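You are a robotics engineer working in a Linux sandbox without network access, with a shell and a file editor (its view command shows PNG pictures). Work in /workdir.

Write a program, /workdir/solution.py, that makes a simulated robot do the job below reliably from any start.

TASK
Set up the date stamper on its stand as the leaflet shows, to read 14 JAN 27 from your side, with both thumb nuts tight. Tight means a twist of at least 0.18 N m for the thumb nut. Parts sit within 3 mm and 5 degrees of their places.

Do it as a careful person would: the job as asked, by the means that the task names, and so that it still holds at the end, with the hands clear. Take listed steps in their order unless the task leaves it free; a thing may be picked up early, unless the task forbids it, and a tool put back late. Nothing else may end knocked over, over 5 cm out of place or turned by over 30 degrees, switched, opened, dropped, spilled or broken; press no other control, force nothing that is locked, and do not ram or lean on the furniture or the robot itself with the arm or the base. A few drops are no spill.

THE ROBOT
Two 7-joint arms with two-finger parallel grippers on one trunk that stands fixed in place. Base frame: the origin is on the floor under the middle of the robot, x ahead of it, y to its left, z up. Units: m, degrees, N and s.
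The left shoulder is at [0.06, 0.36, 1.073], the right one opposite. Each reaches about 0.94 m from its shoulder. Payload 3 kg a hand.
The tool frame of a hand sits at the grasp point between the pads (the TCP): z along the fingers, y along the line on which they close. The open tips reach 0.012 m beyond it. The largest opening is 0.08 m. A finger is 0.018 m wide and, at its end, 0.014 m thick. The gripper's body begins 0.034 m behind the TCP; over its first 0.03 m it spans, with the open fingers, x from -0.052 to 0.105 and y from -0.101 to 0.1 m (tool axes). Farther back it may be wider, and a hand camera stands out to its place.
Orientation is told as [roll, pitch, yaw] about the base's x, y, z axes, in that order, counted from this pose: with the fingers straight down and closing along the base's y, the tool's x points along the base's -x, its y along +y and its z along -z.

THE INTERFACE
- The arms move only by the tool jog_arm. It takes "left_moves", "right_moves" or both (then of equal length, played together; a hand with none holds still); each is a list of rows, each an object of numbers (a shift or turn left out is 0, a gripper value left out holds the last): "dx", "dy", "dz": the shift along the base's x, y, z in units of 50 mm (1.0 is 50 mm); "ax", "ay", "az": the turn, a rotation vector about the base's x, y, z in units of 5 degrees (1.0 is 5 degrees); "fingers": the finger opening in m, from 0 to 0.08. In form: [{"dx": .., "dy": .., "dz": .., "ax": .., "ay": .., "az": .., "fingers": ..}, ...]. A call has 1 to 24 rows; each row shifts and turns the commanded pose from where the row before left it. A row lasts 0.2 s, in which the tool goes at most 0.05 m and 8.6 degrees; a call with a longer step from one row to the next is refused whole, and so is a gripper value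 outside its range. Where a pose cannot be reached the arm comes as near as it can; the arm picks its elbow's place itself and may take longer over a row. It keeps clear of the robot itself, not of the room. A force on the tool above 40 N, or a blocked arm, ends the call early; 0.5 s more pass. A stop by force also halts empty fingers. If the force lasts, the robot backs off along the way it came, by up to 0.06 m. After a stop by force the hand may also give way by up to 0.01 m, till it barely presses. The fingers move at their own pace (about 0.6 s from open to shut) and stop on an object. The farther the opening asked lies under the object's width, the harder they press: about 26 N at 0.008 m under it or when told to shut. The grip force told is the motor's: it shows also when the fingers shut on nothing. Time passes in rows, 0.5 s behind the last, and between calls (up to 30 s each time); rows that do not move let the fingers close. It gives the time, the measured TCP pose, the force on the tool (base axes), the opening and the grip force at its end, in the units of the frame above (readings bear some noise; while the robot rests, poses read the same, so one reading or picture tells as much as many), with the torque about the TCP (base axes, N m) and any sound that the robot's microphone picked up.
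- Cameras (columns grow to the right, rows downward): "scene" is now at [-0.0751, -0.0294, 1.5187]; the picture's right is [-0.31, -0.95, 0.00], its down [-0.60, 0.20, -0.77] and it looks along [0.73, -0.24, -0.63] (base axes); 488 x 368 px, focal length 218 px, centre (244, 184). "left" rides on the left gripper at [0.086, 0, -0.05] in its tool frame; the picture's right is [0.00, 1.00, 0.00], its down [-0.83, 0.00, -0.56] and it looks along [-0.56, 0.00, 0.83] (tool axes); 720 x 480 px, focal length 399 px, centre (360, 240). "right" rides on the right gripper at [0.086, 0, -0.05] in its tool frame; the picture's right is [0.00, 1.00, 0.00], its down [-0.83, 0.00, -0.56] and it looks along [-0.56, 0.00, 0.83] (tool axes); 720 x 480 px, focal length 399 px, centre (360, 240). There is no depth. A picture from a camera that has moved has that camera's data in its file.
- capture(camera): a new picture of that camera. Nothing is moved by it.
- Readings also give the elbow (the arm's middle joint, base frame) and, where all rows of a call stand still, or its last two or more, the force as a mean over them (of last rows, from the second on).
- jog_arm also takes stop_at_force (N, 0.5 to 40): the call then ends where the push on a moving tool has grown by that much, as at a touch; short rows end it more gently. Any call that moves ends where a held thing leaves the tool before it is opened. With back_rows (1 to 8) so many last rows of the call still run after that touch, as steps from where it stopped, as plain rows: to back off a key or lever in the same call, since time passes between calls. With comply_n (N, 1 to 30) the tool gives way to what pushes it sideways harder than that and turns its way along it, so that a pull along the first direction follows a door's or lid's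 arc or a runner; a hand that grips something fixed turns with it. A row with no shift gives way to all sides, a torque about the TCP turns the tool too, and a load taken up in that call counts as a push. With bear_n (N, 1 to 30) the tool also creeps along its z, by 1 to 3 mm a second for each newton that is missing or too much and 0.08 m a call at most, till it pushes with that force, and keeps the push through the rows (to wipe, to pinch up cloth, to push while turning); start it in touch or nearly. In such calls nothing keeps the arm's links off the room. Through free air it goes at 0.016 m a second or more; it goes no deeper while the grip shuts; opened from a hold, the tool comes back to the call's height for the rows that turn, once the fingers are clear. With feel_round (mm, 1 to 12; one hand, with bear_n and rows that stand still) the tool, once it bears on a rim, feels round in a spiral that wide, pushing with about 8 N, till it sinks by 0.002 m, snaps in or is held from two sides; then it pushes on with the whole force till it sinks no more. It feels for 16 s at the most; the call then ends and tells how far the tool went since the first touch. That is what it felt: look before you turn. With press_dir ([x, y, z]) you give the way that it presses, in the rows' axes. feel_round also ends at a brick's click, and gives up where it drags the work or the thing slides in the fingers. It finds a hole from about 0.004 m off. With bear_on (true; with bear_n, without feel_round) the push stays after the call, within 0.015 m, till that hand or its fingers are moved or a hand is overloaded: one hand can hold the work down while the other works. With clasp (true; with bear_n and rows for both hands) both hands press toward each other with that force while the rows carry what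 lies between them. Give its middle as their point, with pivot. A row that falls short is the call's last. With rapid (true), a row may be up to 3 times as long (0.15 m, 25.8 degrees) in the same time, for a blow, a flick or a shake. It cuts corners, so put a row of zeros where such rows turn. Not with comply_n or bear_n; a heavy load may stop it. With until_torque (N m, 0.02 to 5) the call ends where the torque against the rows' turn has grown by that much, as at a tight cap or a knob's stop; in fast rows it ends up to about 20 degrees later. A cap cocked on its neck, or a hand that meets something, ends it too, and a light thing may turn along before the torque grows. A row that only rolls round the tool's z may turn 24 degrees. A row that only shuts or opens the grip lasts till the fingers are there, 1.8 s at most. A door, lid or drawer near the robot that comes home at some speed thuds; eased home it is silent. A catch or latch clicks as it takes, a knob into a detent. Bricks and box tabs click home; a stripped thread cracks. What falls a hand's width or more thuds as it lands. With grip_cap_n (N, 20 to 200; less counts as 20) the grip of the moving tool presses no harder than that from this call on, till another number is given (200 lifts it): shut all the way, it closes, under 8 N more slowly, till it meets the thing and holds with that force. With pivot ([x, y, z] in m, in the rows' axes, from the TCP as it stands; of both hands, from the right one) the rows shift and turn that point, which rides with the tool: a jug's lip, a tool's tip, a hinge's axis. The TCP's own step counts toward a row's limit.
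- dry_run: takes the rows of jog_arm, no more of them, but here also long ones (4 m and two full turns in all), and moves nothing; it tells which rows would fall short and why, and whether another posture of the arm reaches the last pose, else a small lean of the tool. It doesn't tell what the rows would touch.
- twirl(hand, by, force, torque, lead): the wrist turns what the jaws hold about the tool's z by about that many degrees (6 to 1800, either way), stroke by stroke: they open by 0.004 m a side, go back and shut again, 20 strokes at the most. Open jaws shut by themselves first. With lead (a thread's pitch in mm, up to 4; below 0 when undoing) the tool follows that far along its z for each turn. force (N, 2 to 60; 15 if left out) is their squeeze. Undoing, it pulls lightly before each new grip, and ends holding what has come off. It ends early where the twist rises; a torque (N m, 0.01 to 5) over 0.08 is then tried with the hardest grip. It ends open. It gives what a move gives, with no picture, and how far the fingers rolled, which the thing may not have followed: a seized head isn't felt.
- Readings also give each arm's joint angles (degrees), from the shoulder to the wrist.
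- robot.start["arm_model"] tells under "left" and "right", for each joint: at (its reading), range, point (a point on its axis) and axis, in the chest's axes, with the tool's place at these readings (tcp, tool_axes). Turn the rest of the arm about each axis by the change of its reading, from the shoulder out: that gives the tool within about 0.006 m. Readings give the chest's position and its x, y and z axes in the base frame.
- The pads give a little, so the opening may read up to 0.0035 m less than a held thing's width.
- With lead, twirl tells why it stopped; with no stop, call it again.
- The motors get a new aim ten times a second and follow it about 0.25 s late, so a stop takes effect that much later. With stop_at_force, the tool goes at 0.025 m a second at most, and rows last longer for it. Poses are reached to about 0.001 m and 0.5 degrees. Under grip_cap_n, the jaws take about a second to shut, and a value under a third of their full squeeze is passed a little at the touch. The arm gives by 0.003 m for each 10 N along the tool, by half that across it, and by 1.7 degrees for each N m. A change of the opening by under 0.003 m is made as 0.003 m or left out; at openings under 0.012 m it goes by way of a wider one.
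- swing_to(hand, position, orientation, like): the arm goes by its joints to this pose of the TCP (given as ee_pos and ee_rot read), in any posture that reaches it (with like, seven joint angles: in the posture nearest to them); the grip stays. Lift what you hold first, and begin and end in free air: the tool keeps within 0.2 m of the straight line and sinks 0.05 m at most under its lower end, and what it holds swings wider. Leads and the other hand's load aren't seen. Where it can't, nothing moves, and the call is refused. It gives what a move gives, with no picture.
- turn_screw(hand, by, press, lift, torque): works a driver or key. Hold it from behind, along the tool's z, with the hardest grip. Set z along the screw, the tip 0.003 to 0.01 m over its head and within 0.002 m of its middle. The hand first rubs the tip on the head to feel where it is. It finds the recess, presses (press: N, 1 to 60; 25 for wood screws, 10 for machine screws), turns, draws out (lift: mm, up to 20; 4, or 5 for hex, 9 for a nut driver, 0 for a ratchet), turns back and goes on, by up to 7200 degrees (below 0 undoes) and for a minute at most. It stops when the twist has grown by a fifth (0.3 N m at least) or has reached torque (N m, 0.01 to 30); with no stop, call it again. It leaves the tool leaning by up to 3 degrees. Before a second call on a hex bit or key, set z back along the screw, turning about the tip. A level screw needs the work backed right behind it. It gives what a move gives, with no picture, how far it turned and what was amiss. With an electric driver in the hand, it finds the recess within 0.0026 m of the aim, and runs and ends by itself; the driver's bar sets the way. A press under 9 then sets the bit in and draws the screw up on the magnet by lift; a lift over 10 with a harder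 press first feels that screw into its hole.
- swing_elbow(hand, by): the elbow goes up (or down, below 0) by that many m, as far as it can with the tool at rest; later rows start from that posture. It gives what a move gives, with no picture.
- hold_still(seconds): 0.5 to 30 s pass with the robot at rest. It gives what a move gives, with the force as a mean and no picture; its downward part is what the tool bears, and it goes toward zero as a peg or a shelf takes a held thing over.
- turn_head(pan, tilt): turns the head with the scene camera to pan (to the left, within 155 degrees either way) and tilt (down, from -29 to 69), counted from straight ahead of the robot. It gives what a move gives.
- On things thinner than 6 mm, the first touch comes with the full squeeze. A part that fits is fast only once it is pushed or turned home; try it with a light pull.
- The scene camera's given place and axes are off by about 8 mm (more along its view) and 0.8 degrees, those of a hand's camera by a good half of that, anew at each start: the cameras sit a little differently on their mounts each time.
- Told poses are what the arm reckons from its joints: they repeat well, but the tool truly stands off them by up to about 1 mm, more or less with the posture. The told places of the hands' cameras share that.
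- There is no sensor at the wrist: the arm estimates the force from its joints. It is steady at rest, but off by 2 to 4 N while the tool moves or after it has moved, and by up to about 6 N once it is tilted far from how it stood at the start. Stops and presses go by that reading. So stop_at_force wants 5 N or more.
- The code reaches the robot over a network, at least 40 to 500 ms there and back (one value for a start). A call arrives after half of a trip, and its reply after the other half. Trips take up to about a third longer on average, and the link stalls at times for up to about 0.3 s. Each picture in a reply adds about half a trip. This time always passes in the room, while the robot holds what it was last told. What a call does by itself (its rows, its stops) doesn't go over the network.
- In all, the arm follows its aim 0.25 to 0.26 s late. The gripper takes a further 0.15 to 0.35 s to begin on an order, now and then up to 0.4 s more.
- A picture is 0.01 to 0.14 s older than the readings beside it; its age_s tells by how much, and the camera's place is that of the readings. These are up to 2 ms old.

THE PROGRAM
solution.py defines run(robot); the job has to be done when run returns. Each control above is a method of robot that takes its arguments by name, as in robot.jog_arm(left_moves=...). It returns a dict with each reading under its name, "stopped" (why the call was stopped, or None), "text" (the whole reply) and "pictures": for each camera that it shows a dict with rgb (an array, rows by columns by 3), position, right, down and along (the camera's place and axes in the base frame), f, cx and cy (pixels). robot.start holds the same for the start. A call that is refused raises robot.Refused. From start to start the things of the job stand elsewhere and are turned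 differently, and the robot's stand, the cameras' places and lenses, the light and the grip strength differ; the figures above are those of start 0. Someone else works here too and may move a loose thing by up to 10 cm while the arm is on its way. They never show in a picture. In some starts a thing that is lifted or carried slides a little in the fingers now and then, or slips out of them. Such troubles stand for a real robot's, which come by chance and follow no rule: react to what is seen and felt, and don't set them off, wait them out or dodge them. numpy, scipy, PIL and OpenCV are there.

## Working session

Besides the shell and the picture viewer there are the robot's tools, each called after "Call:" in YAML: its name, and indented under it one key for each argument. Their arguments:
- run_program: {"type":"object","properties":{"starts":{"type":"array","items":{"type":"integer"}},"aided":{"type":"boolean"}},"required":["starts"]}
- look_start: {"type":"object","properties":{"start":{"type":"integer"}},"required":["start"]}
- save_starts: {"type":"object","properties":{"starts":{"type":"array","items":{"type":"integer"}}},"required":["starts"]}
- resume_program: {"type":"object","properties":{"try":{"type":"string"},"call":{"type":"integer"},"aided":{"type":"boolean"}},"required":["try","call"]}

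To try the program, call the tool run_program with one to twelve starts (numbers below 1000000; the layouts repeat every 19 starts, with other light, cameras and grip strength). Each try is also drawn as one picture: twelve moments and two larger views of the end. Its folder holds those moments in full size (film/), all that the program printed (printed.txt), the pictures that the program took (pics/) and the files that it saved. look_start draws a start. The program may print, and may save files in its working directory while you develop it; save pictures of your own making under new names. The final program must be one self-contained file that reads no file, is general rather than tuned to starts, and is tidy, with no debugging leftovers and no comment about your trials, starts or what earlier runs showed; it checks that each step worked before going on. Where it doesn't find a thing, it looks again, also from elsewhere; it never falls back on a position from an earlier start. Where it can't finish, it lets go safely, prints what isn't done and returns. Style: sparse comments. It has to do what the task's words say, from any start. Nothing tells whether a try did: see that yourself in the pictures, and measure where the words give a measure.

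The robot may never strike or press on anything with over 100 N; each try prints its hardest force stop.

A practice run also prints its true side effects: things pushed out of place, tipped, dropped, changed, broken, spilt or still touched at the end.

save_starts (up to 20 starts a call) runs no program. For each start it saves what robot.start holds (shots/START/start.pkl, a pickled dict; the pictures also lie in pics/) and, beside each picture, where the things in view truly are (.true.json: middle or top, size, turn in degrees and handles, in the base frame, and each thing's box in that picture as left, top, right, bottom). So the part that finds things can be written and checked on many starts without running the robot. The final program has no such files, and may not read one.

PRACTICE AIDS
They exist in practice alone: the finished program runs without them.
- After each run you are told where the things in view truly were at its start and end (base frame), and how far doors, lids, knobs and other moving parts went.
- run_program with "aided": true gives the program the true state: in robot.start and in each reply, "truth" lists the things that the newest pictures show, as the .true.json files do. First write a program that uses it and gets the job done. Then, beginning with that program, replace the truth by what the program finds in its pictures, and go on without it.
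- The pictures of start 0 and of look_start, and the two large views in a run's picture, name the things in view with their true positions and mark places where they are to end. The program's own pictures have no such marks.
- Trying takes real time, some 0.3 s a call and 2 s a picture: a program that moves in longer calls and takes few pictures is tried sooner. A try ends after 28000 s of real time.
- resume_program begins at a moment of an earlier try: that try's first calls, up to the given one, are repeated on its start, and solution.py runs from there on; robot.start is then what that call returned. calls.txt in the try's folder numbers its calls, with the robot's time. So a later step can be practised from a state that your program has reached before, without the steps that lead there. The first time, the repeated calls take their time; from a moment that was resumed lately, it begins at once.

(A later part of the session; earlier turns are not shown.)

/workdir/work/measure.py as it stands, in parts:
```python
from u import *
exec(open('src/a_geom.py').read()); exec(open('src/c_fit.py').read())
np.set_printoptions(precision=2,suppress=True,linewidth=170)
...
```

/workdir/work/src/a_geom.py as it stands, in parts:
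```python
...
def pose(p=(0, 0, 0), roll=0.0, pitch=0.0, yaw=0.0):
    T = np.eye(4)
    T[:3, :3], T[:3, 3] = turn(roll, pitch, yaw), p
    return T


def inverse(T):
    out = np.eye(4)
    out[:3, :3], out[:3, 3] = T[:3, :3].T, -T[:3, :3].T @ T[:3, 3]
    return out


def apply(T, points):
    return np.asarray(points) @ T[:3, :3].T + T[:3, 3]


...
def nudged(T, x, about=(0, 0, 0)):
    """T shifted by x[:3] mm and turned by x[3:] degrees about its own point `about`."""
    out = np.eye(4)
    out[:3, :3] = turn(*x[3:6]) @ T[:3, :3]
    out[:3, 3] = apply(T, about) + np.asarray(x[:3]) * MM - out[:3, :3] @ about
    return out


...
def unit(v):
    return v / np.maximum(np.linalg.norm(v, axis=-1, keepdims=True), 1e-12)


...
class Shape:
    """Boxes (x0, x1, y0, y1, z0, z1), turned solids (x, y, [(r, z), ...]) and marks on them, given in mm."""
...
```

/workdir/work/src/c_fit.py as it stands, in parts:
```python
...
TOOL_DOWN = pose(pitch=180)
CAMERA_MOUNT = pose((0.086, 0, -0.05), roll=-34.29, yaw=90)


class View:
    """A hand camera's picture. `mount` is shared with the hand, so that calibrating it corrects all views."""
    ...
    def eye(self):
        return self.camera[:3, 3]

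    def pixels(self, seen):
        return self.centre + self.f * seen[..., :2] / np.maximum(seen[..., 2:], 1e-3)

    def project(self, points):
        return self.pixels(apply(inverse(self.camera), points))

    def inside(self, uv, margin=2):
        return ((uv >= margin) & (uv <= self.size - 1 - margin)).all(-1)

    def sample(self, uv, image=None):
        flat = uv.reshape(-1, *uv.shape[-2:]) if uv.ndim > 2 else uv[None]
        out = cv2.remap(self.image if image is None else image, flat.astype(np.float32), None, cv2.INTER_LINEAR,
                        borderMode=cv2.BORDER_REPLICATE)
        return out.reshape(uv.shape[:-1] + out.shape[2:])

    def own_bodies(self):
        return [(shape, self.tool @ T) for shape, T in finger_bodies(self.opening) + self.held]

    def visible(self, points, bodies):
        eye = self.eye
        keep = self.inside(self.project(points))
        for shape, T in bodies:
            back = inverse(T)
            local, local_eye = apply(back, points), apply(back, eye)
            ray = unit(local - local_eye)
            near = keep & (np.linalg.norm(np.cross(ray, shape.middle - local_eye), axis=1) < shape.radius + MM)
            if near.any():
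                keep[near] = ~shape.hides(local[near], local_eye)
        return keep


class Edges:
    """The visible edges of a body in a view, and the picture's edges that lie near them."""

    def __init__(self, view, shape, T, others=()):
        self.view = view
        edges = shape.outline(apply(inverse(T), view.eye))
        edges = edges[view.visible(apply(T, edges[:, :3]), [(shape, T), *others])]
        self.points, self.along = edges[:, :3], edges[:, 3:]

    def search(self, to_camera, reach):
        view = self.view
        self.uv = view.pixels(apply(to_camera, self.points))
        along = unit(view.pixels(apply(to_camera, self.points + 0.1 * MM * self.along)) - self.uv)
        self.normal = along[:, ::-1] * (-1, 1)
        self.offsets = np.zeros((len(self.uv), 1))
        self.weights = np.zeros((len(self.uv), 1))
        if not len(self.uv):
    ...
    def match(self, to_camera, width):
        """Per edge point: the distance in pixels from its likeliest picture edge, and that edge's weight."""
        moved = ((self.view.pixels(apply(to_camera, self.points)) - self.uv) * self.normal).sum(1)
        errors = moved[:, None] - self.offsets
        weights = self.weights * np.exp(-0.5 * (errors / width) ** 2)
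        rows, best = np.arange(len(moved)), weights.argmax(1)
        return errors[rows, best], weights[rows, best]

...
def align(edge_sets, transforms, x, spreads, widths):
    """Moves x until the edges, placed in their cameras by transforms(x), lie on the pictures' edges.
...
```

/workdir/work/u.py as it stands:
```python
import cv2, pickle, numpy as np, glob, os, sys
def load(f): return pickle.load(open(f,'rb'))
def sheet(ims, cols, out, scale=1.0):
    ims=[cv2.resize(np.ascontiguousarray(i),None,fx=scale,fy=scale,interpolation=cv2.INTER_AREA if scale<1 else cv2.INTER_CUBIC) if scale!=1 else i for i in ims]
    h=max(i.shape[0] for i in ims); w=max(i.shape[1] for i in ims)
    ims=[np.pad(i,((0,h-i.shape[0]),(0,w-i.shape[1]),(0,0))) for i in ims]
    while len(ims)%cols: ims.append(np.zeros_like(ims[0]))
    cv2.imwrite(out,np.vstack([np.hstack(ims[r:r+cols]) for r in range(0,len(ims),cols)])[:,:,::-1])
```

View /workdir/start0/pics/000_scene.png

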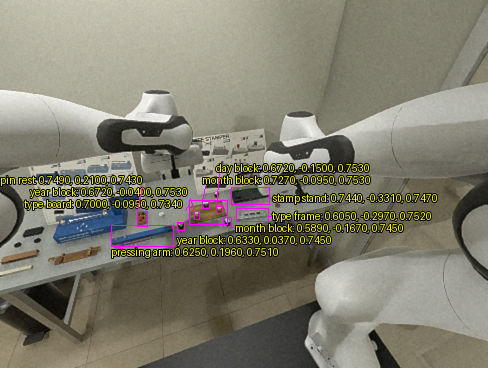

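```bash
cd /workdir/work; cat > t1.py <<'E'
from u import *
s=sys.argv[1]
ims=[load(f'../runs/008_start{s}/v{k:02d}.pkl')['pic']['rgb'][::-1,::-1] for k in range(8)]
sheet(ims,2,'v0.png',0.9)
print(load(f'../runs/008_start{s}/v00.pkl')['truth'])
E
python3 t1.py 4
```

```text
[{'name': 'stamp stand', 'centre': [0.734, -0.314, 0.747], 'size': [0.19, 0.08, 0.035], 'yaw': -102.0, 'tilt': 0, 'foot_top_z': [0.73, 0.765]}, {'name': 'type frame', 'centre': [0.625, -0.305, 0.752], 'size': [0.15, 0.04, 0.044], 'yaw': -90.0, 'tilt': 0, 'foot_top_z': [0.73, 0.774]}, {'name': 'month block', 'centre': [0.794, -0.189, 0.745], 'size': [0.031, 0.021, 0.031], 'yaw': -23.0, 'tilt': 83, 'foot_top_z': [0.728, 0.762]}, {'name': 'day block', 'centre': [0.598, -0.11, 0.745], 'size': [0.022, 0.021, 0.031], 'yaw': -41.0, 'tilt': 0, 'foot_top_z': [0.73, 0.761]}, {'name': 'year block', 'centre': [0.788, 0.026, 0.745], 'size': [0.022, 0.021, 0.031], 'yaw': 49.0, 'tilt': 0, 'foot_top_z': [0.73, 0.761]}, {'name': 'stamp handle', 'centre': [0.733, -0.556, 0.757], 'size': [0.15, 0.032, 0.054], 'yaw': -125.0, 'tilt': 0, 'foot_top_z': [0.73, 0.784]}, {'name': 'thumb nut', 'centre': [0.711, -0.448, 0.736], 'size': [0.026, 0.026, 0.013], 'yaw': -56.0, 'tilt': 0, 'foot_top_z': [0.73, 0.743]}, {'name': 'heating strip', 'centre': [0.62, 0.455, 0.748], 'size': [0.184, 0.016, 0.004], 'yaw': -90.0, 'tilt': 0, 'foot_top_z': [0.746, 0.75]}, {'name': 'strip rest', 'centre': [0.62, 0.455, 0.738], 'size': [0.15, 0.04, 0.016], 'yaw': -90.0, 'tilt': 0, 'foot_top_z': [0.73, 0.746]}]
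```

View /workdir/work/v0.png

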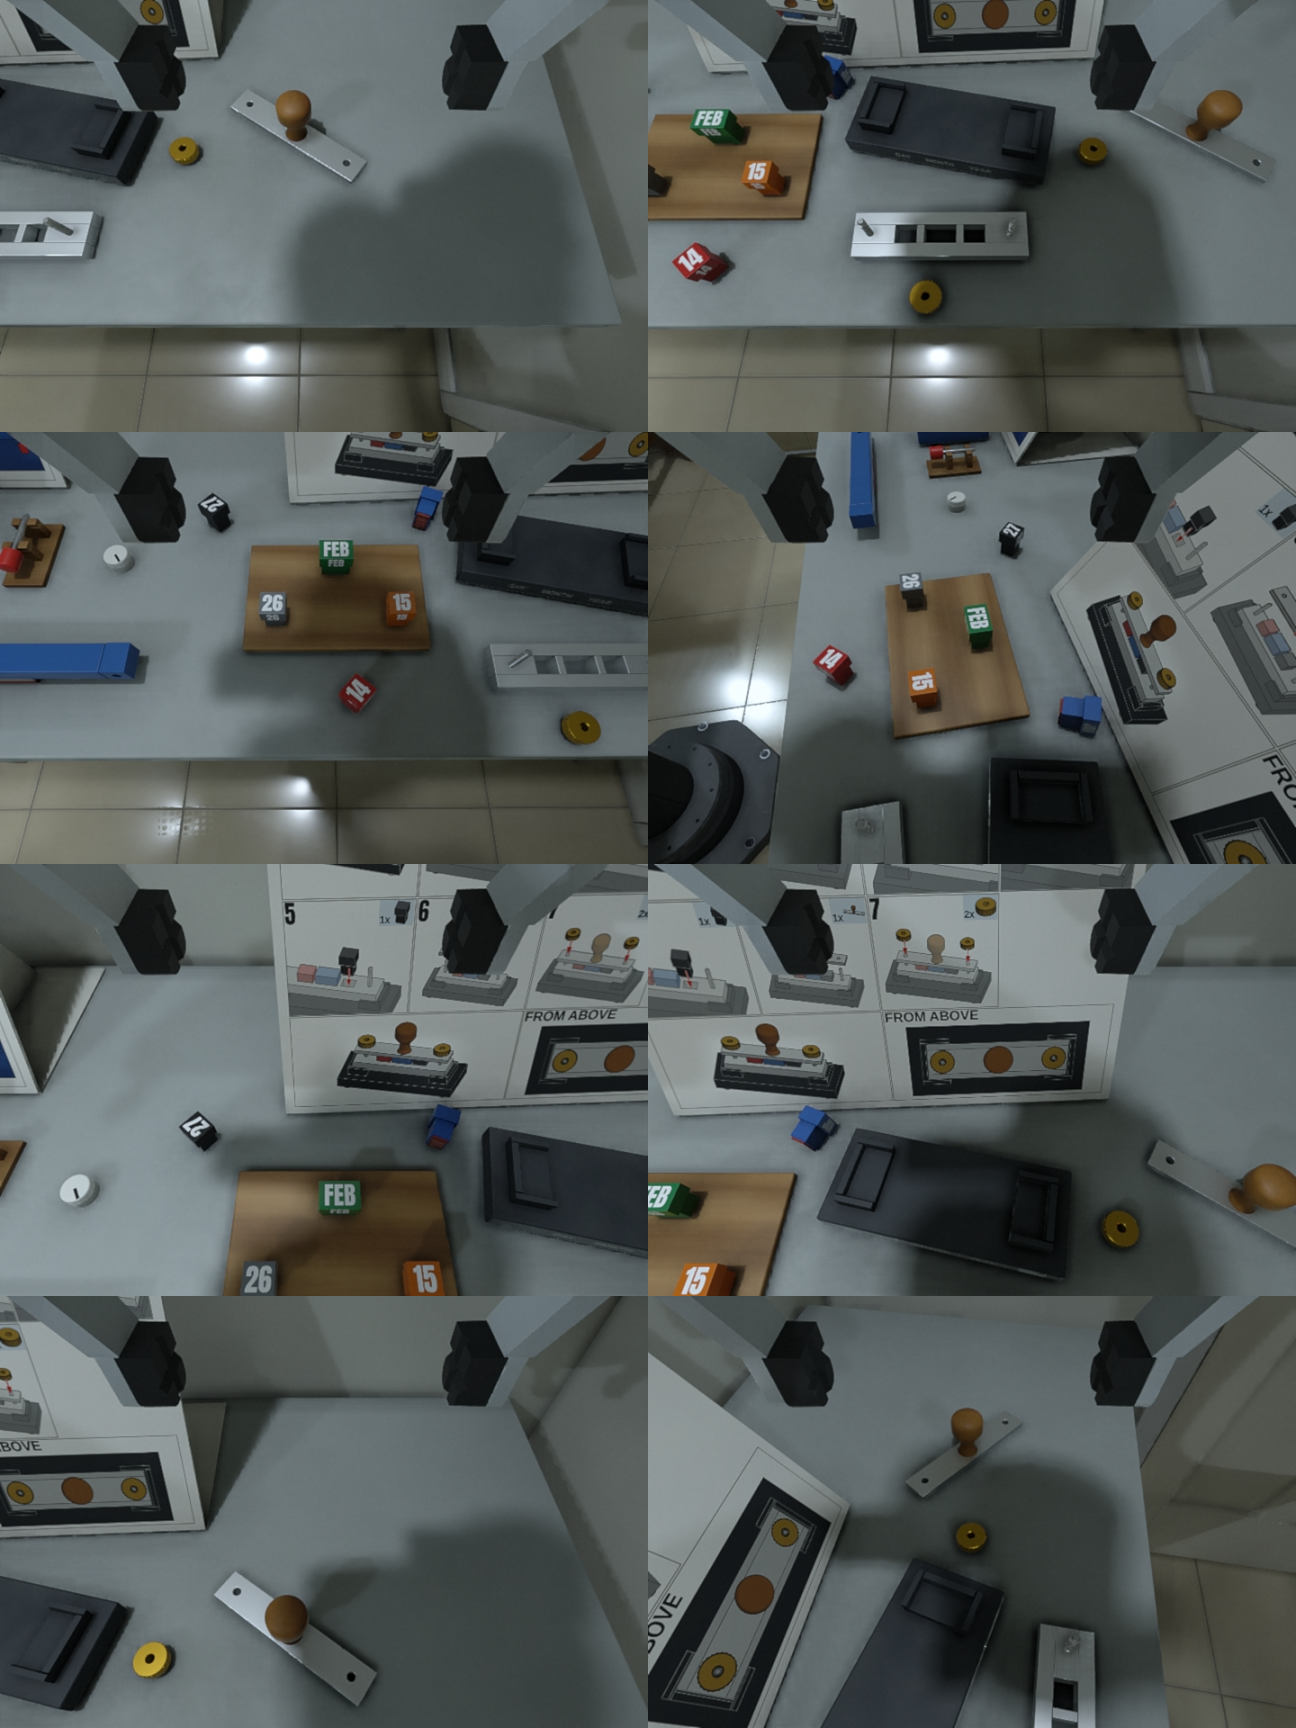

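```bash
cd /workdir/work; cat > t1.py <<'E'
from u import *
ims=[load(f'../runs/008_start{s}/v{k:02d}.pkl')['pic']['rgb'][::-1,::-1] for s in (2,12,13,16,17) for k in (1,2,6)]
sheet(ims,3,'v0.png',0.7)
E
python3 t1.py
```

```text
(no output)
```

View /workdir/work/v0.png

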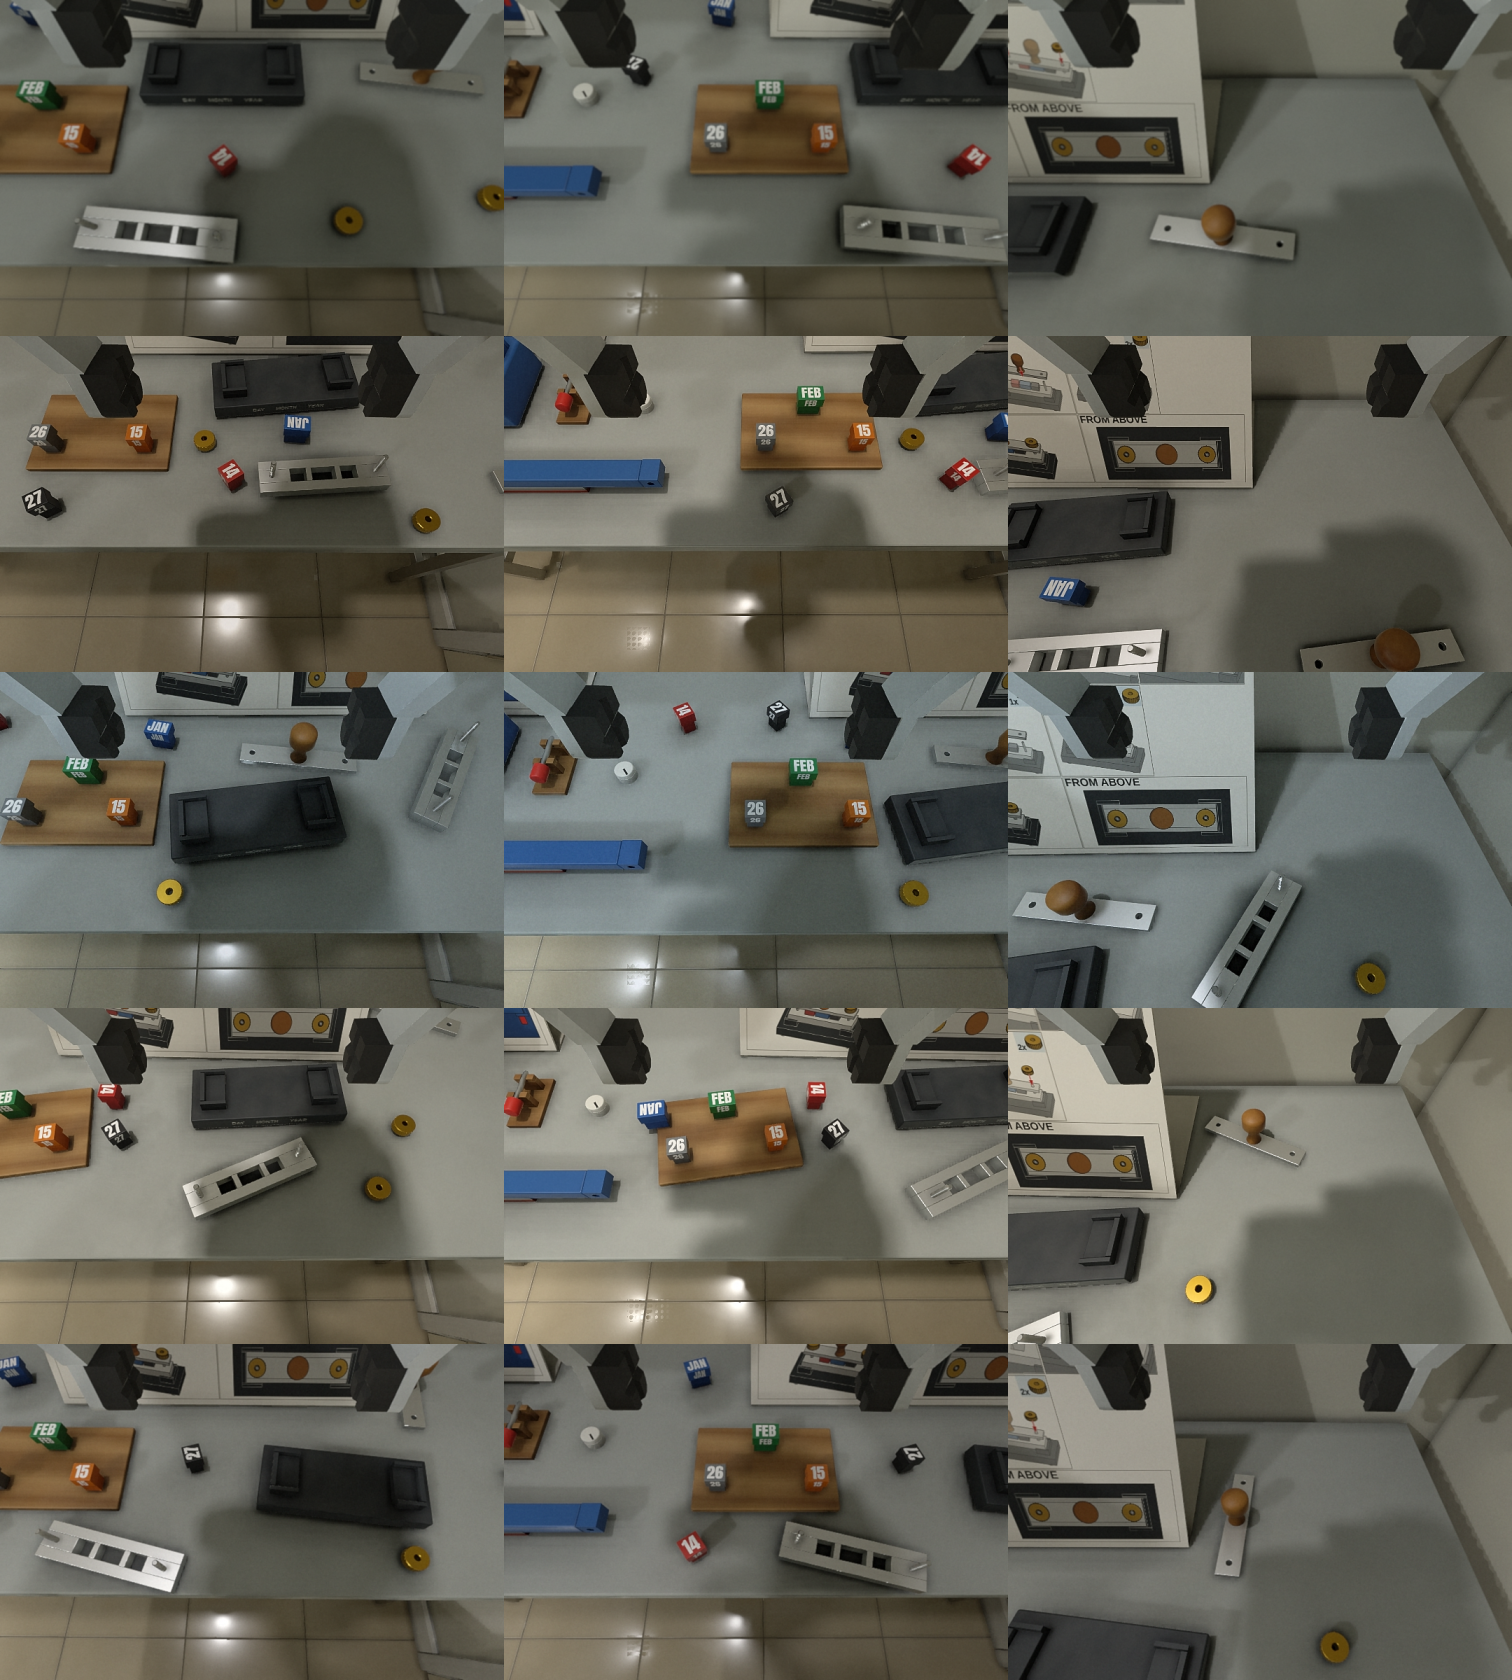

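```bash
cd /workdir/work; cat > t1.py <<'E'
from fing import *
ims=[]
for s in (2,4,12,13):
    D=[load(f'../runs/008_start{s}/v{k:02d}.pkl') for k in range(8)]
    med=np.median([d['pic']['rgb'] for d in D],0).astype(np.uint8)
    mx=np.max([d['pic']['rgb'] for d in D],0).astype(np.uint8)
    print([d['w'] for d in D])
    ims.append(np.clip(med[::-1,::-1][:150,60:660]*1.8,0,255).astype(np.uint8))
sheet(ims,1,'v0.png',2)
E
python3 t1.py
```

```text
[0.08, 0.08, 0.08, 0.08, 0.08, 0.08, 0.08, 0.08]
[0.08, 0.08, 0.08, 0.08, 0.08, 0.08, 0.08, 0.08]
[0.0799, 0.0799, 0.0799, 0.0799, 0.0799, 0.0799, 0.0799, 0.0799]
[0.08, 0.08, 0.08, 0.08, 0.08, 0.08, 0.08, 0.08]
```

View /workdir/work/v0.png

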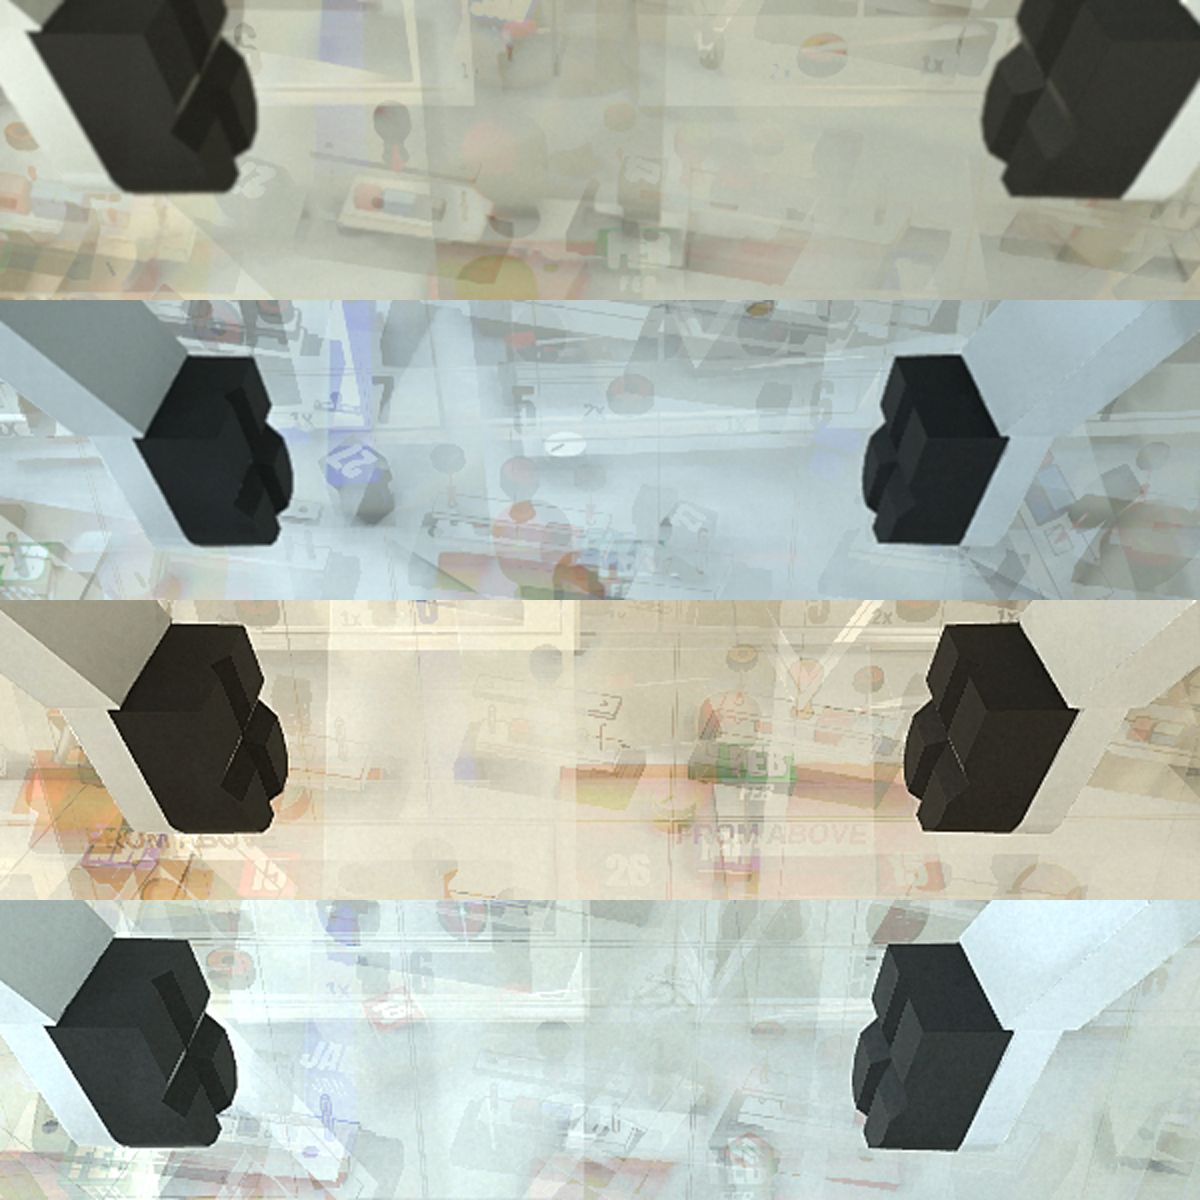

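```bash
cd /workdir/work; cat > src/b_parts.py <<'E'


# ---------------------------------------------------------------- the parts (sizes in mm, origin under the middle)

def both_ends(boxes):
    return [*boxes, *[(-b[1], -b[0], *b[2:]) for b in boxes]]


def block_shape(half):
    return Shape([(-half, half, -10.35, 10.35, 18.3, 31), (2 - half, half - 2, -7.87, 7.87, 2.3, 18.3)], step=1.5,
                 plain=[(2.7 - half, half - 2.7, -7.2, 7.2, 0, 2.3)])


def outline_of(x0, x1, y0, y1, z):
    corners = [(x0, y0, z), (x1, y0, z), (x1, y1, z), (x0, y1, z)]
    return list(zip(corners, corners[1:] + corners[:1]))


STUDS = (-60, 60)
KNOB = [(10.7, 5.6), (7.9, 12), (7.9, 21.8), (15.2, 32.8), (15.9, 46), (14.5, 50.4), (8, 53.7)]
SHAPES = dict(
    stand=Shape([(-94.4, 94.4, -39.65, 39.65, 4.5, 21.1)] + both_ends(
        [(52.5, 81.8, -25.9, 25.9, 21.1, 29), (52.5, 81.8, 21.85, 25.9, 29, 35), (52.5, 81.8, -25.9, -21.85, 29, 35),
         (76.7, 81.8, -21.85, 21.85, 29, 35)]), step=3),
    frame=Shape([(-75, 75, 8.35, 20, 0, 14), (-75, 75, -20, -8.35, 0, 14)] + both_ends(
        [(13.9, 20.1, -8.35, 8.35, 0, 14), (38.9, 75, -8.35, 8.35, 0, 14)]),
        [(x, 0, [(2.9, 14), (2.9, 44)]) for x in STUDS]),
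    handle=Shape([(-75, 75, -14, 14, 0, 5.6)], [(0, 0, KNOB)], [(x, 0, 5.6, 3.35) for x in STUDS]),
    nut=Shape([], [(0, 0, [(13, 4.3), (13, 12.4)]), (0, 0, [(6, 0), (6, 4.3)])],
              [(0, 0, 12.4, 12.8), (0, 0, 4.3, 12.8), (0, 0, 12.4, 3.5), (0, 0, 0, 3.5)], step=1.5),
    narrow=block_shape(10.82), wide=block_shape(15.35),
    board=Shape([(-85, 85, -57.5, 57.5, 0, 8)], step=5))
PAD = Shape(plain=[(-8, 10, -1, 14, -6, 11.5), (-12, 12, 9, 30, -36, -4)])
E
cat >> src/c_fit.py <<'E'


def finger_bodies(opening):
    return [(PAD, pose((0, opening / 2, 0))), (PAD, pose((0.002, -opening / 2, 0), yaw=180))]


def pad_edges(views):
    """The outline of the dark finger pads, in the median of pictures taken with one opening."""
    first = views[0]
    picture = dict(rgb=np.median([v.rgb for v in views], 0), f=first.f, cx=first.centre[0] + 0.5, cy=first.centre[1] + 0.5)
    lines = [((10.01, 8.83, -4.7), (10.01, 8.83, 8)), ((9, 7.77, -5.68), (-6.3, 7.77, -5.68)),
             ((-7.29, 1, -5.68), (-7.29, 6.8, -5.68)), ((8, 2, 10.69), (8, 7.8, 10.69))]
    lines = np.array(lines) + (0, first.opening / 2 / MM, 0)
    outline = Shape(lines=np.r_[lines, lines * (1, -1, 1)], plain=[(0, 1, 0, 1, -200, -199)], step=0.6)
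    return Edges(View(picture, np.eye(4), CAMERA_MOUNT, first.opening), outline.edges)


def seat_camera(pads):
    """Shift and turn of the camera on its mount (mm, degrees), told by where the pads show."""
    grey = pads.view.image.mean(2)
    dark = grey < 0.45 * np.median(grey)
    away = (ndimage.distance_transform_edt(dark) + ndimage.distance_transform_edt(~dark)).astype(np.float32)
    shifts = np.stack(np.meshgrid(*[np.arange(-n, n + 1, 2.0) for n in (20, 20, 36)]), -1).reshape(-1, 3)
    uv = pads.view.pixels(apply(inverse(CAMERA_MOUNT), pads.points[::3]) - shifts[:, None] * MM)
    misfit = np.where(pads.view.inside(uv), np.minimum(pads.view.sample(uv, away), 10), 6).mean(1)
    x = np.r_[CAMERA_MOUNT[:3, :3] @ shifts[misfit.argmin()], 0, 0, 0]
    return align([pads], lambda x: [inverse(nudged(CAMERA_MOUNT, x))], x, MOUNT_SPREADS, (4, 3, 2, 1))
E
python3 - <<'E'
import re
p='src/c_fit.py'; s=open(p).read()
s=s.replace('''    """The visible edges of a body in a view, and the picture's edges that lie near them."""

    def __init__(self, view, shape, T, others=()):
        self.view = view
        edges = shape.outline(apply(inverse(T), view.eye))
        edges = edges[view.visible(apply(T, edges[:, :3]), [(shape, T), *others])]
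        self.points, self.along = edges[:, :3], edges[:, 3:]
''','''    """Edge points of a body, and the edges that lie near them in a view."""

    def __init__(self, view, edges):
        self.view, self.points, self.along = view, edges[:, :3], edges[:, 3:]
''')
s=s.replace('''        return keep


class Edges''','''        return keep

    def edges(self, shape, T, others=()):
        edges = shape.outline(apply(inverse(T), self.eye))
        return Edges(self, edges[self.visible(apply(T, edges[:, :3]), [(shape, T), *others, *self.own_bodies()])])


class Edges''')
s=s.replace("roll=-34.29, yaw=90)\n","roll=-34.29, yaw=90)\nMOUNT_SPREADS = [10, 10, 10, 0.45, 0.45, 0.45]\n")
open(p,'w').write(s)
E
cat > lib.py <<'E'
from u import *
import time
for f in sorted(glob.glob('/workdir/work/src/*.py')): exec(compile(open(f).read(),f,'exec'))
np.set_printoptions(precision=2,suppress=True,linewidth=170)
def mkview(d,mount):
    T=np.eye(4); T[:3,:3]=d['R']; T[:3,3]=d['p']
    return View(d['pic'],T,mount,d.get('w',0.08))
def draw(view,sets,s=3,gain=1,flip=True,size=500):
    uv=np.vstack([e.uv for e in sets])
    lo=np.maximum(uv.min(0)-10,0).astype(int); hi=np.minimum(uv.max(0)+10,view.size).astype(int)
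    s=min(s,size/(hi-lo).max())
    im=np.clip(cv2.resize(view.rgb[lo[1]:hi[1],lo[0]:hi[0]].astype(np.uint8),None,fx=s,fy=s,interpolation=cv2.INTER_CUBIC)*float(gain),0,255).astype(np.uint8)
    for e in sets:
        w=(e.weights*np.exp(-0.5*e.offsets**2)).max(1)
        for p,wi in zip(e.uv,w):
            q=((p-lo+0.5)*s-0.5)*16
            cv2.circle(im,(int(q[0]),int(q[1])),14,(0,255,0) if wi>0.25 else (255,0,255),-1,cv2.LINE_AA,4)
    return im[::-1,::-1] if flip else im
def truth_of(s):
    out=[]
    for f in glob.glob(f'/workdir/shots/{s%19}/pics/*.true.json'):
        import json
        j=json.load(open(f)); j=j['things'] if isinstance(j,dict) and 'things' in j else j
        for t in j:
            if not any(o['name']==t['name'] and o['centre']==t['centre'] for o in out): out.append(t)
    return out
E
cat > t1.py <<'E'
from lib import *
KIND={'stamp stand':'stand','type frame':'frame','month block':'wide','day block':'narrow','year block':'narrow','stamp handle':'handle','thumb nut':'nut','type board':'board'}
for s in (2,4,12,13,16,17):
    mount=CAMERA_MOUNT.copy()
    D=[load(f'../runs/008_start{s}/v{k:02d}.pkl') for k in range(11)]
    V=[mkview(d,mount) for d in D]
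    t=time.time(); pads=pad_edges(V[:8]); x=seat_camera(pads); mount[:]=nudged(CAMERA_MOUNT,x)
    e,w=pads.match(inverse(mount),1); print(s,'pads',x,'cam',CAMERA_MOUNT[:3,:3].T@x[:3],np.sqrt((w*e*e).sum()/w.sum()).round(2),w.mean().round(2),round(time.time()-t,1))
    T=[]
    for d in D:
        for t in d['truth']:
            if t['name'] in KIND and t['tilt']==0 and not any(np.allclose(o['centre'],t['centre'],atol=0.003) for o in T): T.append(t)
    B=[(SHAPES[KIND[t['name']]],pose((*t['centre'][:2],t['foot_top_z'][0]),yaw=t['yaw'])) for t in T]
    pairs=[(v,j,v.edges(*B[j],B[:j]+B[j+1:])) for v in V for j in range(len(B))]
    pairs=[p for p in pairs if len(p[2].points)>20]
    for use in (0,1):
        def tr(y):
            m=inverse(nudged(CAMERA_MOUNT,y[:6])); P=[nudged(b[1],[y[7+3*j],y[8+3*j],y[6],0,0,y[9+3*j]]) for j,b in enumerate(B)]
            return [m]*use+[m@inverse(v.tool)@P[j] for v,j,e in pairs]
        t=time.time()
        y=align([pads]*use+[p[2] for p in pairs],tr,np.r_[x,np.zeros(1+3*len(B))],MOUNT_SPREADS+[5]+[3]*3*len(B),(3,2,1.5,1,1))
        print('   joint',use,y[:7],'mean shift',y[7:].reshape(-1,3).mean(0),y[7:].reshape(-1,3).std(0),round(time.time()-t,1))
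    pickle.dump((nudged(CAMERA_MOUNT,y[:6]),[(t['name'],nudged(b[1],[y[7+3*j],y[8+3*j],y[6],0,0,y[9+3*j]])) for j,(t,b) in enumerate(zip(T,B))]),open(f'fit{s}.pkl','wb'))
E
python3 t1.py
```

```text
2 pads [-9.24  2.33 11.51  0.31 -0.44 -0.08] cam [ 2.33  1.15 14.71] 0.47 0.47 0.2
   joint 0 [-9.83  2.29 11.31  0.28 -0.17  0.04  0.16] mean shift [-0.02  0.39  0.1 ] [0.37 0.3  0.34] 0.7
   joint 1 [-9.77  2.31 11.27  0.28 -0.18  0.04  0.23] mean shift [-0.01  0.39  0.09] [0.37 0.31 0.34] 0.7
4 pads [ 5.37 -2.97 -7.79 -0.03  0.12  0.13] cam [-2.97 -0.05 -9.47] 0.2 0.89 0.2
   joint 0 [ 5.34 -3.   -6.78 -0.03  0.15  0.09 -1.44] mean shift [ 0.18 -0.1  -0.08] [0.32 0.27 0.25] 0.7
   joint 1 [ 5.24 -3.01 -7.85 -0.03  0.18  0.09 -0.42] mean shift [ 0.19 -0.12 -0.1 ] [0.31 0.27 0.28] 0.7
12 pads [-0.24 -0.57 -0.8  -0.03 -0.11  0.04] cam [-0.57  0.65 -0.52] 0.28 0.89 0.1
   joint 0 [-0.6  -0.73 -3.53 -0.06 -0.03  0.02  1.67] mean shift [-0.68 -0.4  -0.18] [0.28 0.53 0.17] 0.9
   joint 1 [-0.32 -0.66 -0.82 -0.05 -0.12  0.03 -0.9 ] mean shift [-0.71 -0.41 -0.14] [0.28 0.47 0.15] 0.9
13 pads [-1.54 -6.42 -2.15  0.43 -0.08  0.11] cam [-6.42  2.48 -0.91] 0.27 0.89 0.1
   joint 0 [-1.57 -5.8  -3.29  0.55 -0.13  0.24  0.85] mean shift [0.39 1.63 0.11] [0.4  0.3  0.29] 0.8
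   joint 1 [-1.46 -5.99 -2.06  0.52 -0.17  0.23 -0.35] mean shift [0.4  1.65 0.13] [0.39 0.31 0.3 ] 0.8
16 pads [10.05 -2.54 -6.73 -0.01  0.01  0.19] cam [ -2.54  -4.51 -11.22] 0.22 0.91 0.1
   joint 0 [10.   -2.04 -8.38  0.12  0.07  0.28  0.58] mean shift [-1.02  0.32  0.05] [0.21 0.34 0.46] 0.8
   joint 1 [10.12 -2.13 -6.85  0.11  0.03  0.28 -0.9 ] mean shift [-1.    0.33  0.04] [0.22 0.31 0.47] 0.8
17 pads [ 7.04 -1.52 -0.75  0.38  0.07 -0.03] cam [-1.52 -5.39 -4.58] 0.28 0.73 0.1
   joint 0 [ 7.35 -1.57  0.07  0.38 -0.26 -0.11 -0.8 ] mean shift [ 0.19  0.04 -0.07] [0.27 0.33 0.46] 0.7
   joint 1 [ 7.33 -1.64 -0.22  0.37 -0.25 -0.12 -0.53] mean shift [ 0.2   0.04 -0.09] [0.27 0.34 0.47] 0.7
```

```bash
cd /workdir/work; cat > t1.py <<'E'
from lib import *
import collections
S=collections.defaultdict(list); tops=[]
def name_of(n,T):
    return n
for s in (2,4,12,13,16,17):
    mount,B=load(f'fit{s}.pkl')
    V=[mkview(load(f'../runs/008_start{s}/v{k:02d}.pkl'),mount) for k in range(11)]
    KIND={'stamp stand':'stand','type frame':'frame','month block':'wide','day block':'narrow','year block':'narrow','stamp handle':'handle','thumb nut':'nut','type board':'board'}
    bodies=[(SHAPES[KIND[n]],T) for n,T in B]
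    g=np.stack(np.meshgrid(np.arange(.56,.8,.01),np.arange(-.75,0.1,.01),[.73]),-1).reshape(-1,3)
    W=[v.sample(v.project(g[v.visible(g,v.own_bodies())])) for v in V[:8]]
    white=np.median(np.vstack(W),0); print(s,white,[ (np.median(w,0)/white).round(2).tolist() for w in W[:8:2]])
    S['table'].append(np.vstack(W)/white)
    board=[T for n,T in B if n=='type board'][0]
    for (n,T),(sh,_) in zip(B,bodies):
        l=apply(inverse(board),T[:3,3])[:2]/MM
        if 'block' in n and min(np.linalg.norm(l-q) for q in [(-55,-28),(55,-28),(0,27)])<4: n+=' other'
        for v in V:
            if np.linalg.norm(v.eye-T[:3,3])>0.4: continue
            P=sh.skin; p=apply(T,P); k=v.visible(p,bodies+v.own_bodies())
            # keep interior points only
            e=sh.outline(apply(inverse(T),v.eye)); uv=v.project(p); ue=v.project(apply(T,e[:,:3]))
            k&=np.linalg.norm(uv[:,None]-ue[None],axis=2).min(1)>2.5
            if n=='stamp handle': k&=P[:,2]>0.02
            if k.any(): S[n].append(v.sample(uv[k])/white)
for n,l in S.items():
    c=np.vstack(l); v=c.mean(1); ch=(c+0.02)/(c+0.02).sum(1,keepdims=True); sat=np.linalg.norm(ch-1/3,axis=1)
    a=np.degrees(np.arctan2(np.sqrt(3)*(c[:,1]-c[:,2]),2*c[:,0]-c[:,1]-c[:,2]))
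    q=[10,30,50,70,90]; print(f'{n:18s} v',np.percentile(v,q),'sat',np.percentile(sat,q),'hue',np.percentile(a[sat>0.08],q).round() if (sat>0.08).mean()>0.2 else '')
E
python3 t1.py
```

```text
2 [93.38 89.5  79.29] [[1.100000023841858, 1.1799999475479126, 1.2200000286102295], [1.0499999523162842, 1.0800000429153442, 1.100000023841858], [0.8100000023841858, 0.7799999713897705, 0.699999988079071], [0.8799999952316284, 0.949999988079071, 0.9599999785423279]]
4 [88.17 88.02 80.89] [[1.2200000286102295, 1.340000033378601, 1.4800000190734863], [0.949999988079071, 0.9800000190734863, 1.0099999904632568], [0.7799999713897705, 0.7799999713897705, 0.8100000023841858], [0.7200000286102295, 0.8100000023841858, 0.8600000143051147]]
12 [109.3   97.73  83.69] [[1.100000023841858, 1.2100000381469727, 1.2699999809265137], [1.0800000429153442, 1.0099999904632568, 0.9900000095367432], [0.8999999761581421, 0.8700000047683716, 0.9399999976158142], [0.7599999904632568, 0.8299999833106995, 0.8600000143051147]]
13 [ 99.73 102.69 100.12] [[1.1100000143051147, 1.1699999570846558, 1.2000000476837158], [1.0099999904632568, 1.0199999809265137, 1.0399999618530273], [0.9700000286102295, 1.0099999904632568, 1.0199999809265137], [0.8399999737739563, 0.8899999856948853, 0.8899999856948853]]
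16 [126.81 115.14  97.49] [[1.0299999713897705, 1.1200000047683716, 1.2100000381469727], [1.0099999904632568, 0.9900000095367432, 1.0299999713897705], [0.8399999737739563, 0.8700000047683716, 0.8500000238418579], [0.7699999809265137, 0.8500000238418579, 0.8899999856948853]]
17 [100.53  98.13  90.25] [[0.9399999976158142, 0.9700000286102295, 0.9800000190734863], [1.0199999809265137, 1.0299999713897705, 1.0399999618530273], [1.0299999713897705, 1.0099999904632568, 0.9900000095367432], [0.8799999952316284, 0.9100000262260437, 0.8999999761581421]]
table              v [0.44 0.76 0.99 1.19 1.36] sat [0.01 0.02 0.03 0.04 0.11] hue 
stamp stand        v [0.16 0.23 0.32 0.44 0.55] sat [0.02 0.03 0.04 0.05 0.07] hue 
type frame         v [0.59 0.84 0.97 1.17 1.71] sat [0.01 0.02 0.02 0.03 0.04] hue 
month block        v [0.2  0.35 0.75 1.3  1.83] sat [0.04 0.08 0.2  0.26 0.28] hue [-142. -140. -139. -137. -136.]
day block          v [0.24 0.3  0.52 0.98 1.83] sat [0.02 0.11 0.25 0.33 0.38] hue [-3. -0.  1.  2.  3.]
year block         v [0.14 0.17 0.41 1.43 1.99] sat [0.01 0.02 0.02 0.03 0.05] hue 
stamp handle       v [0.39 0.51 0.66 0.79 1.  ] sat [0.02 0.12 0.18 0.21 0.23] hue [28. 31. 32. 33. 35.]
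thumb nut          v [0.08 0.23 0.29 0.41 0.53] sat [0.23 0.28 0.3  0.32 0.35] hue [34. 42. 44. 46. 48.]
day block other    v [0.27 0.38 0.94 1.46 1.96] sat [0.02 0.04 0.25 0.37 0.42] hue [18. 19. 22. 26. 29.]
month block other  v [0.15 0.26 0.97 1.38 1.83] sat [0.03 0.05 0.09 0.21 0.24] hue [105. 113. 121. 132. 151.]
type board         v [0.46 0.68 0.81 0.9  1.02] sat [0.09 0.11 0.13 0.15 0.17] hue [29. 31. 33. 34. 37.]
year block other   v [0.21 0.42 1.39 1.78 2.03] sat [0.02 0.03 0.04 0.05 0.09] hue 
```

```bash
cd /workdir/work; cat > t1.py <<'E'
from lib import *
import collections
S=collections.defaultdict(list); F=collections.defaultdict(list)
for s in (4,12,13,16,17):
    mount,B=load(f'fit{s}.pkl')
    V=[mkview(load(f'../runs/008_start{s}/v{k:02d}.pkl'),mount) for k in range(11)]
    board=[T for n,T in B if n=='type board'][0]
    for n,T in B:
        if 'block' not in n: continue
        l=apply(inverse(board),T[:3,3])[:2]/MM
        if min(np.linalg.norm(l-q) for q in [(-55,-28),(55,-28),(0,27)])<4: n+=' other'
        sh=SHAPES['wide' if 'month' in n else 'narrow']
        x,y=np.meshgrid(np.arange(-17,17,0.125)+1/16,-np.arange(-12,12,0.125)-1/16)
        top=np.stack([x,y,0*x+31],-1)*MM; front=np.stack([x,0*x-10.35,y+24.6],-1)*MM
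        for v in V:
            eye=apply(inverse(T),v.eye)
            if np.linalg.norm(eye)>0.36: continue
            for P,out,nrm in ((top,S,UP),(front,F,np.array([0,-1,0]))):
                p=apply(T,P)
                if unit(eye)@nrm>0.5 and v.visible(p[::8,::8].reshape(-1,3),v.own_bodies()).all():
                    e=v.edges(sh,T); x_=align([e],lambda x:[inverse(v.camera)@nudged(T,x)],np.zeros(6),[1,1,.1,.1,.1,.3],(1.5,1))
                    im=v.sample(v.project(apply(nudged(T,x_),P))).min(2); out[n].append(im/np.percentile(im[40:-40,70:-70],90))
ims=[]
for out in (S,F):
  for n in sorted(S):
    m=np.mean(out[n],0) if out[n] else np.zeros((192,272)); ims.append(np.dstack([np.clip(m*230,0,255).astype(np.uint8)]*3))
sheet(ims,6,'v0.png')
rows=[]
for n,h in (('day block',9),('month block',14),('year block',9)):
    m=cv2.resize(np.mean(S[n],0),(34,24),interpolation=cv2.INTER_AREA)
    rows.append([''.join('#' if a>0.72 else '+' if a>0.42 else '.' for a in r[17-h:17+h]) for r in m[3:21]])
for r in zip(*rows): print(*r)
E
python3 t1.py
```

```text
.................. ............................ ..................
...+##+...+####+.. ......+++..+++++..++++.+#+.. ..+###++.+#######+
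..+####...#####+.. .....+###..#####+.+###+###.. .#######++#######+
.+#####..+#####+.. .....+###.+#####+.+###+###.. +#######++#######+
.+#####..+#####+.. .....+###.+#####+.+###+###.. +###+####....+###+
..+####..######+.. .....+###.+#####+.+#######.. +###+####....####.
...+###.+######+.. .....+###.+######.+#######.. +###+###+...+###+.
...+###.+##+###+.. .....+###.+##+###.+#######.. .++++###+...+###+.
...+###++##+###+.. .....+###.+##+###.+#######.. ....+###+...####..
...+###+###+###+.. .+##++###+###+###++#######.. ...+###+...+###+..
...+###+###+###+.. .+##++###+###+###++#######.. ..+###+....+###...
...+###+###+####.. .+##++###+###+###++#######.. ..####.....####...
...+############+. .+##++###+#######++#######.. .+###+....+###+...
...+############+. .+#######+#######++##+####.. .####+++..+###+...
...+###+++++###+.. .+######++###++##++##++###.. +#######+.+###+...
...+###.....###+.. ..+#####.+###.+##++##++###.. +########.####....
...+##+.....+#++.. ...++++...+++..+++++++.+++.. +#######+.+##+....
.................. ............................ ..................
```

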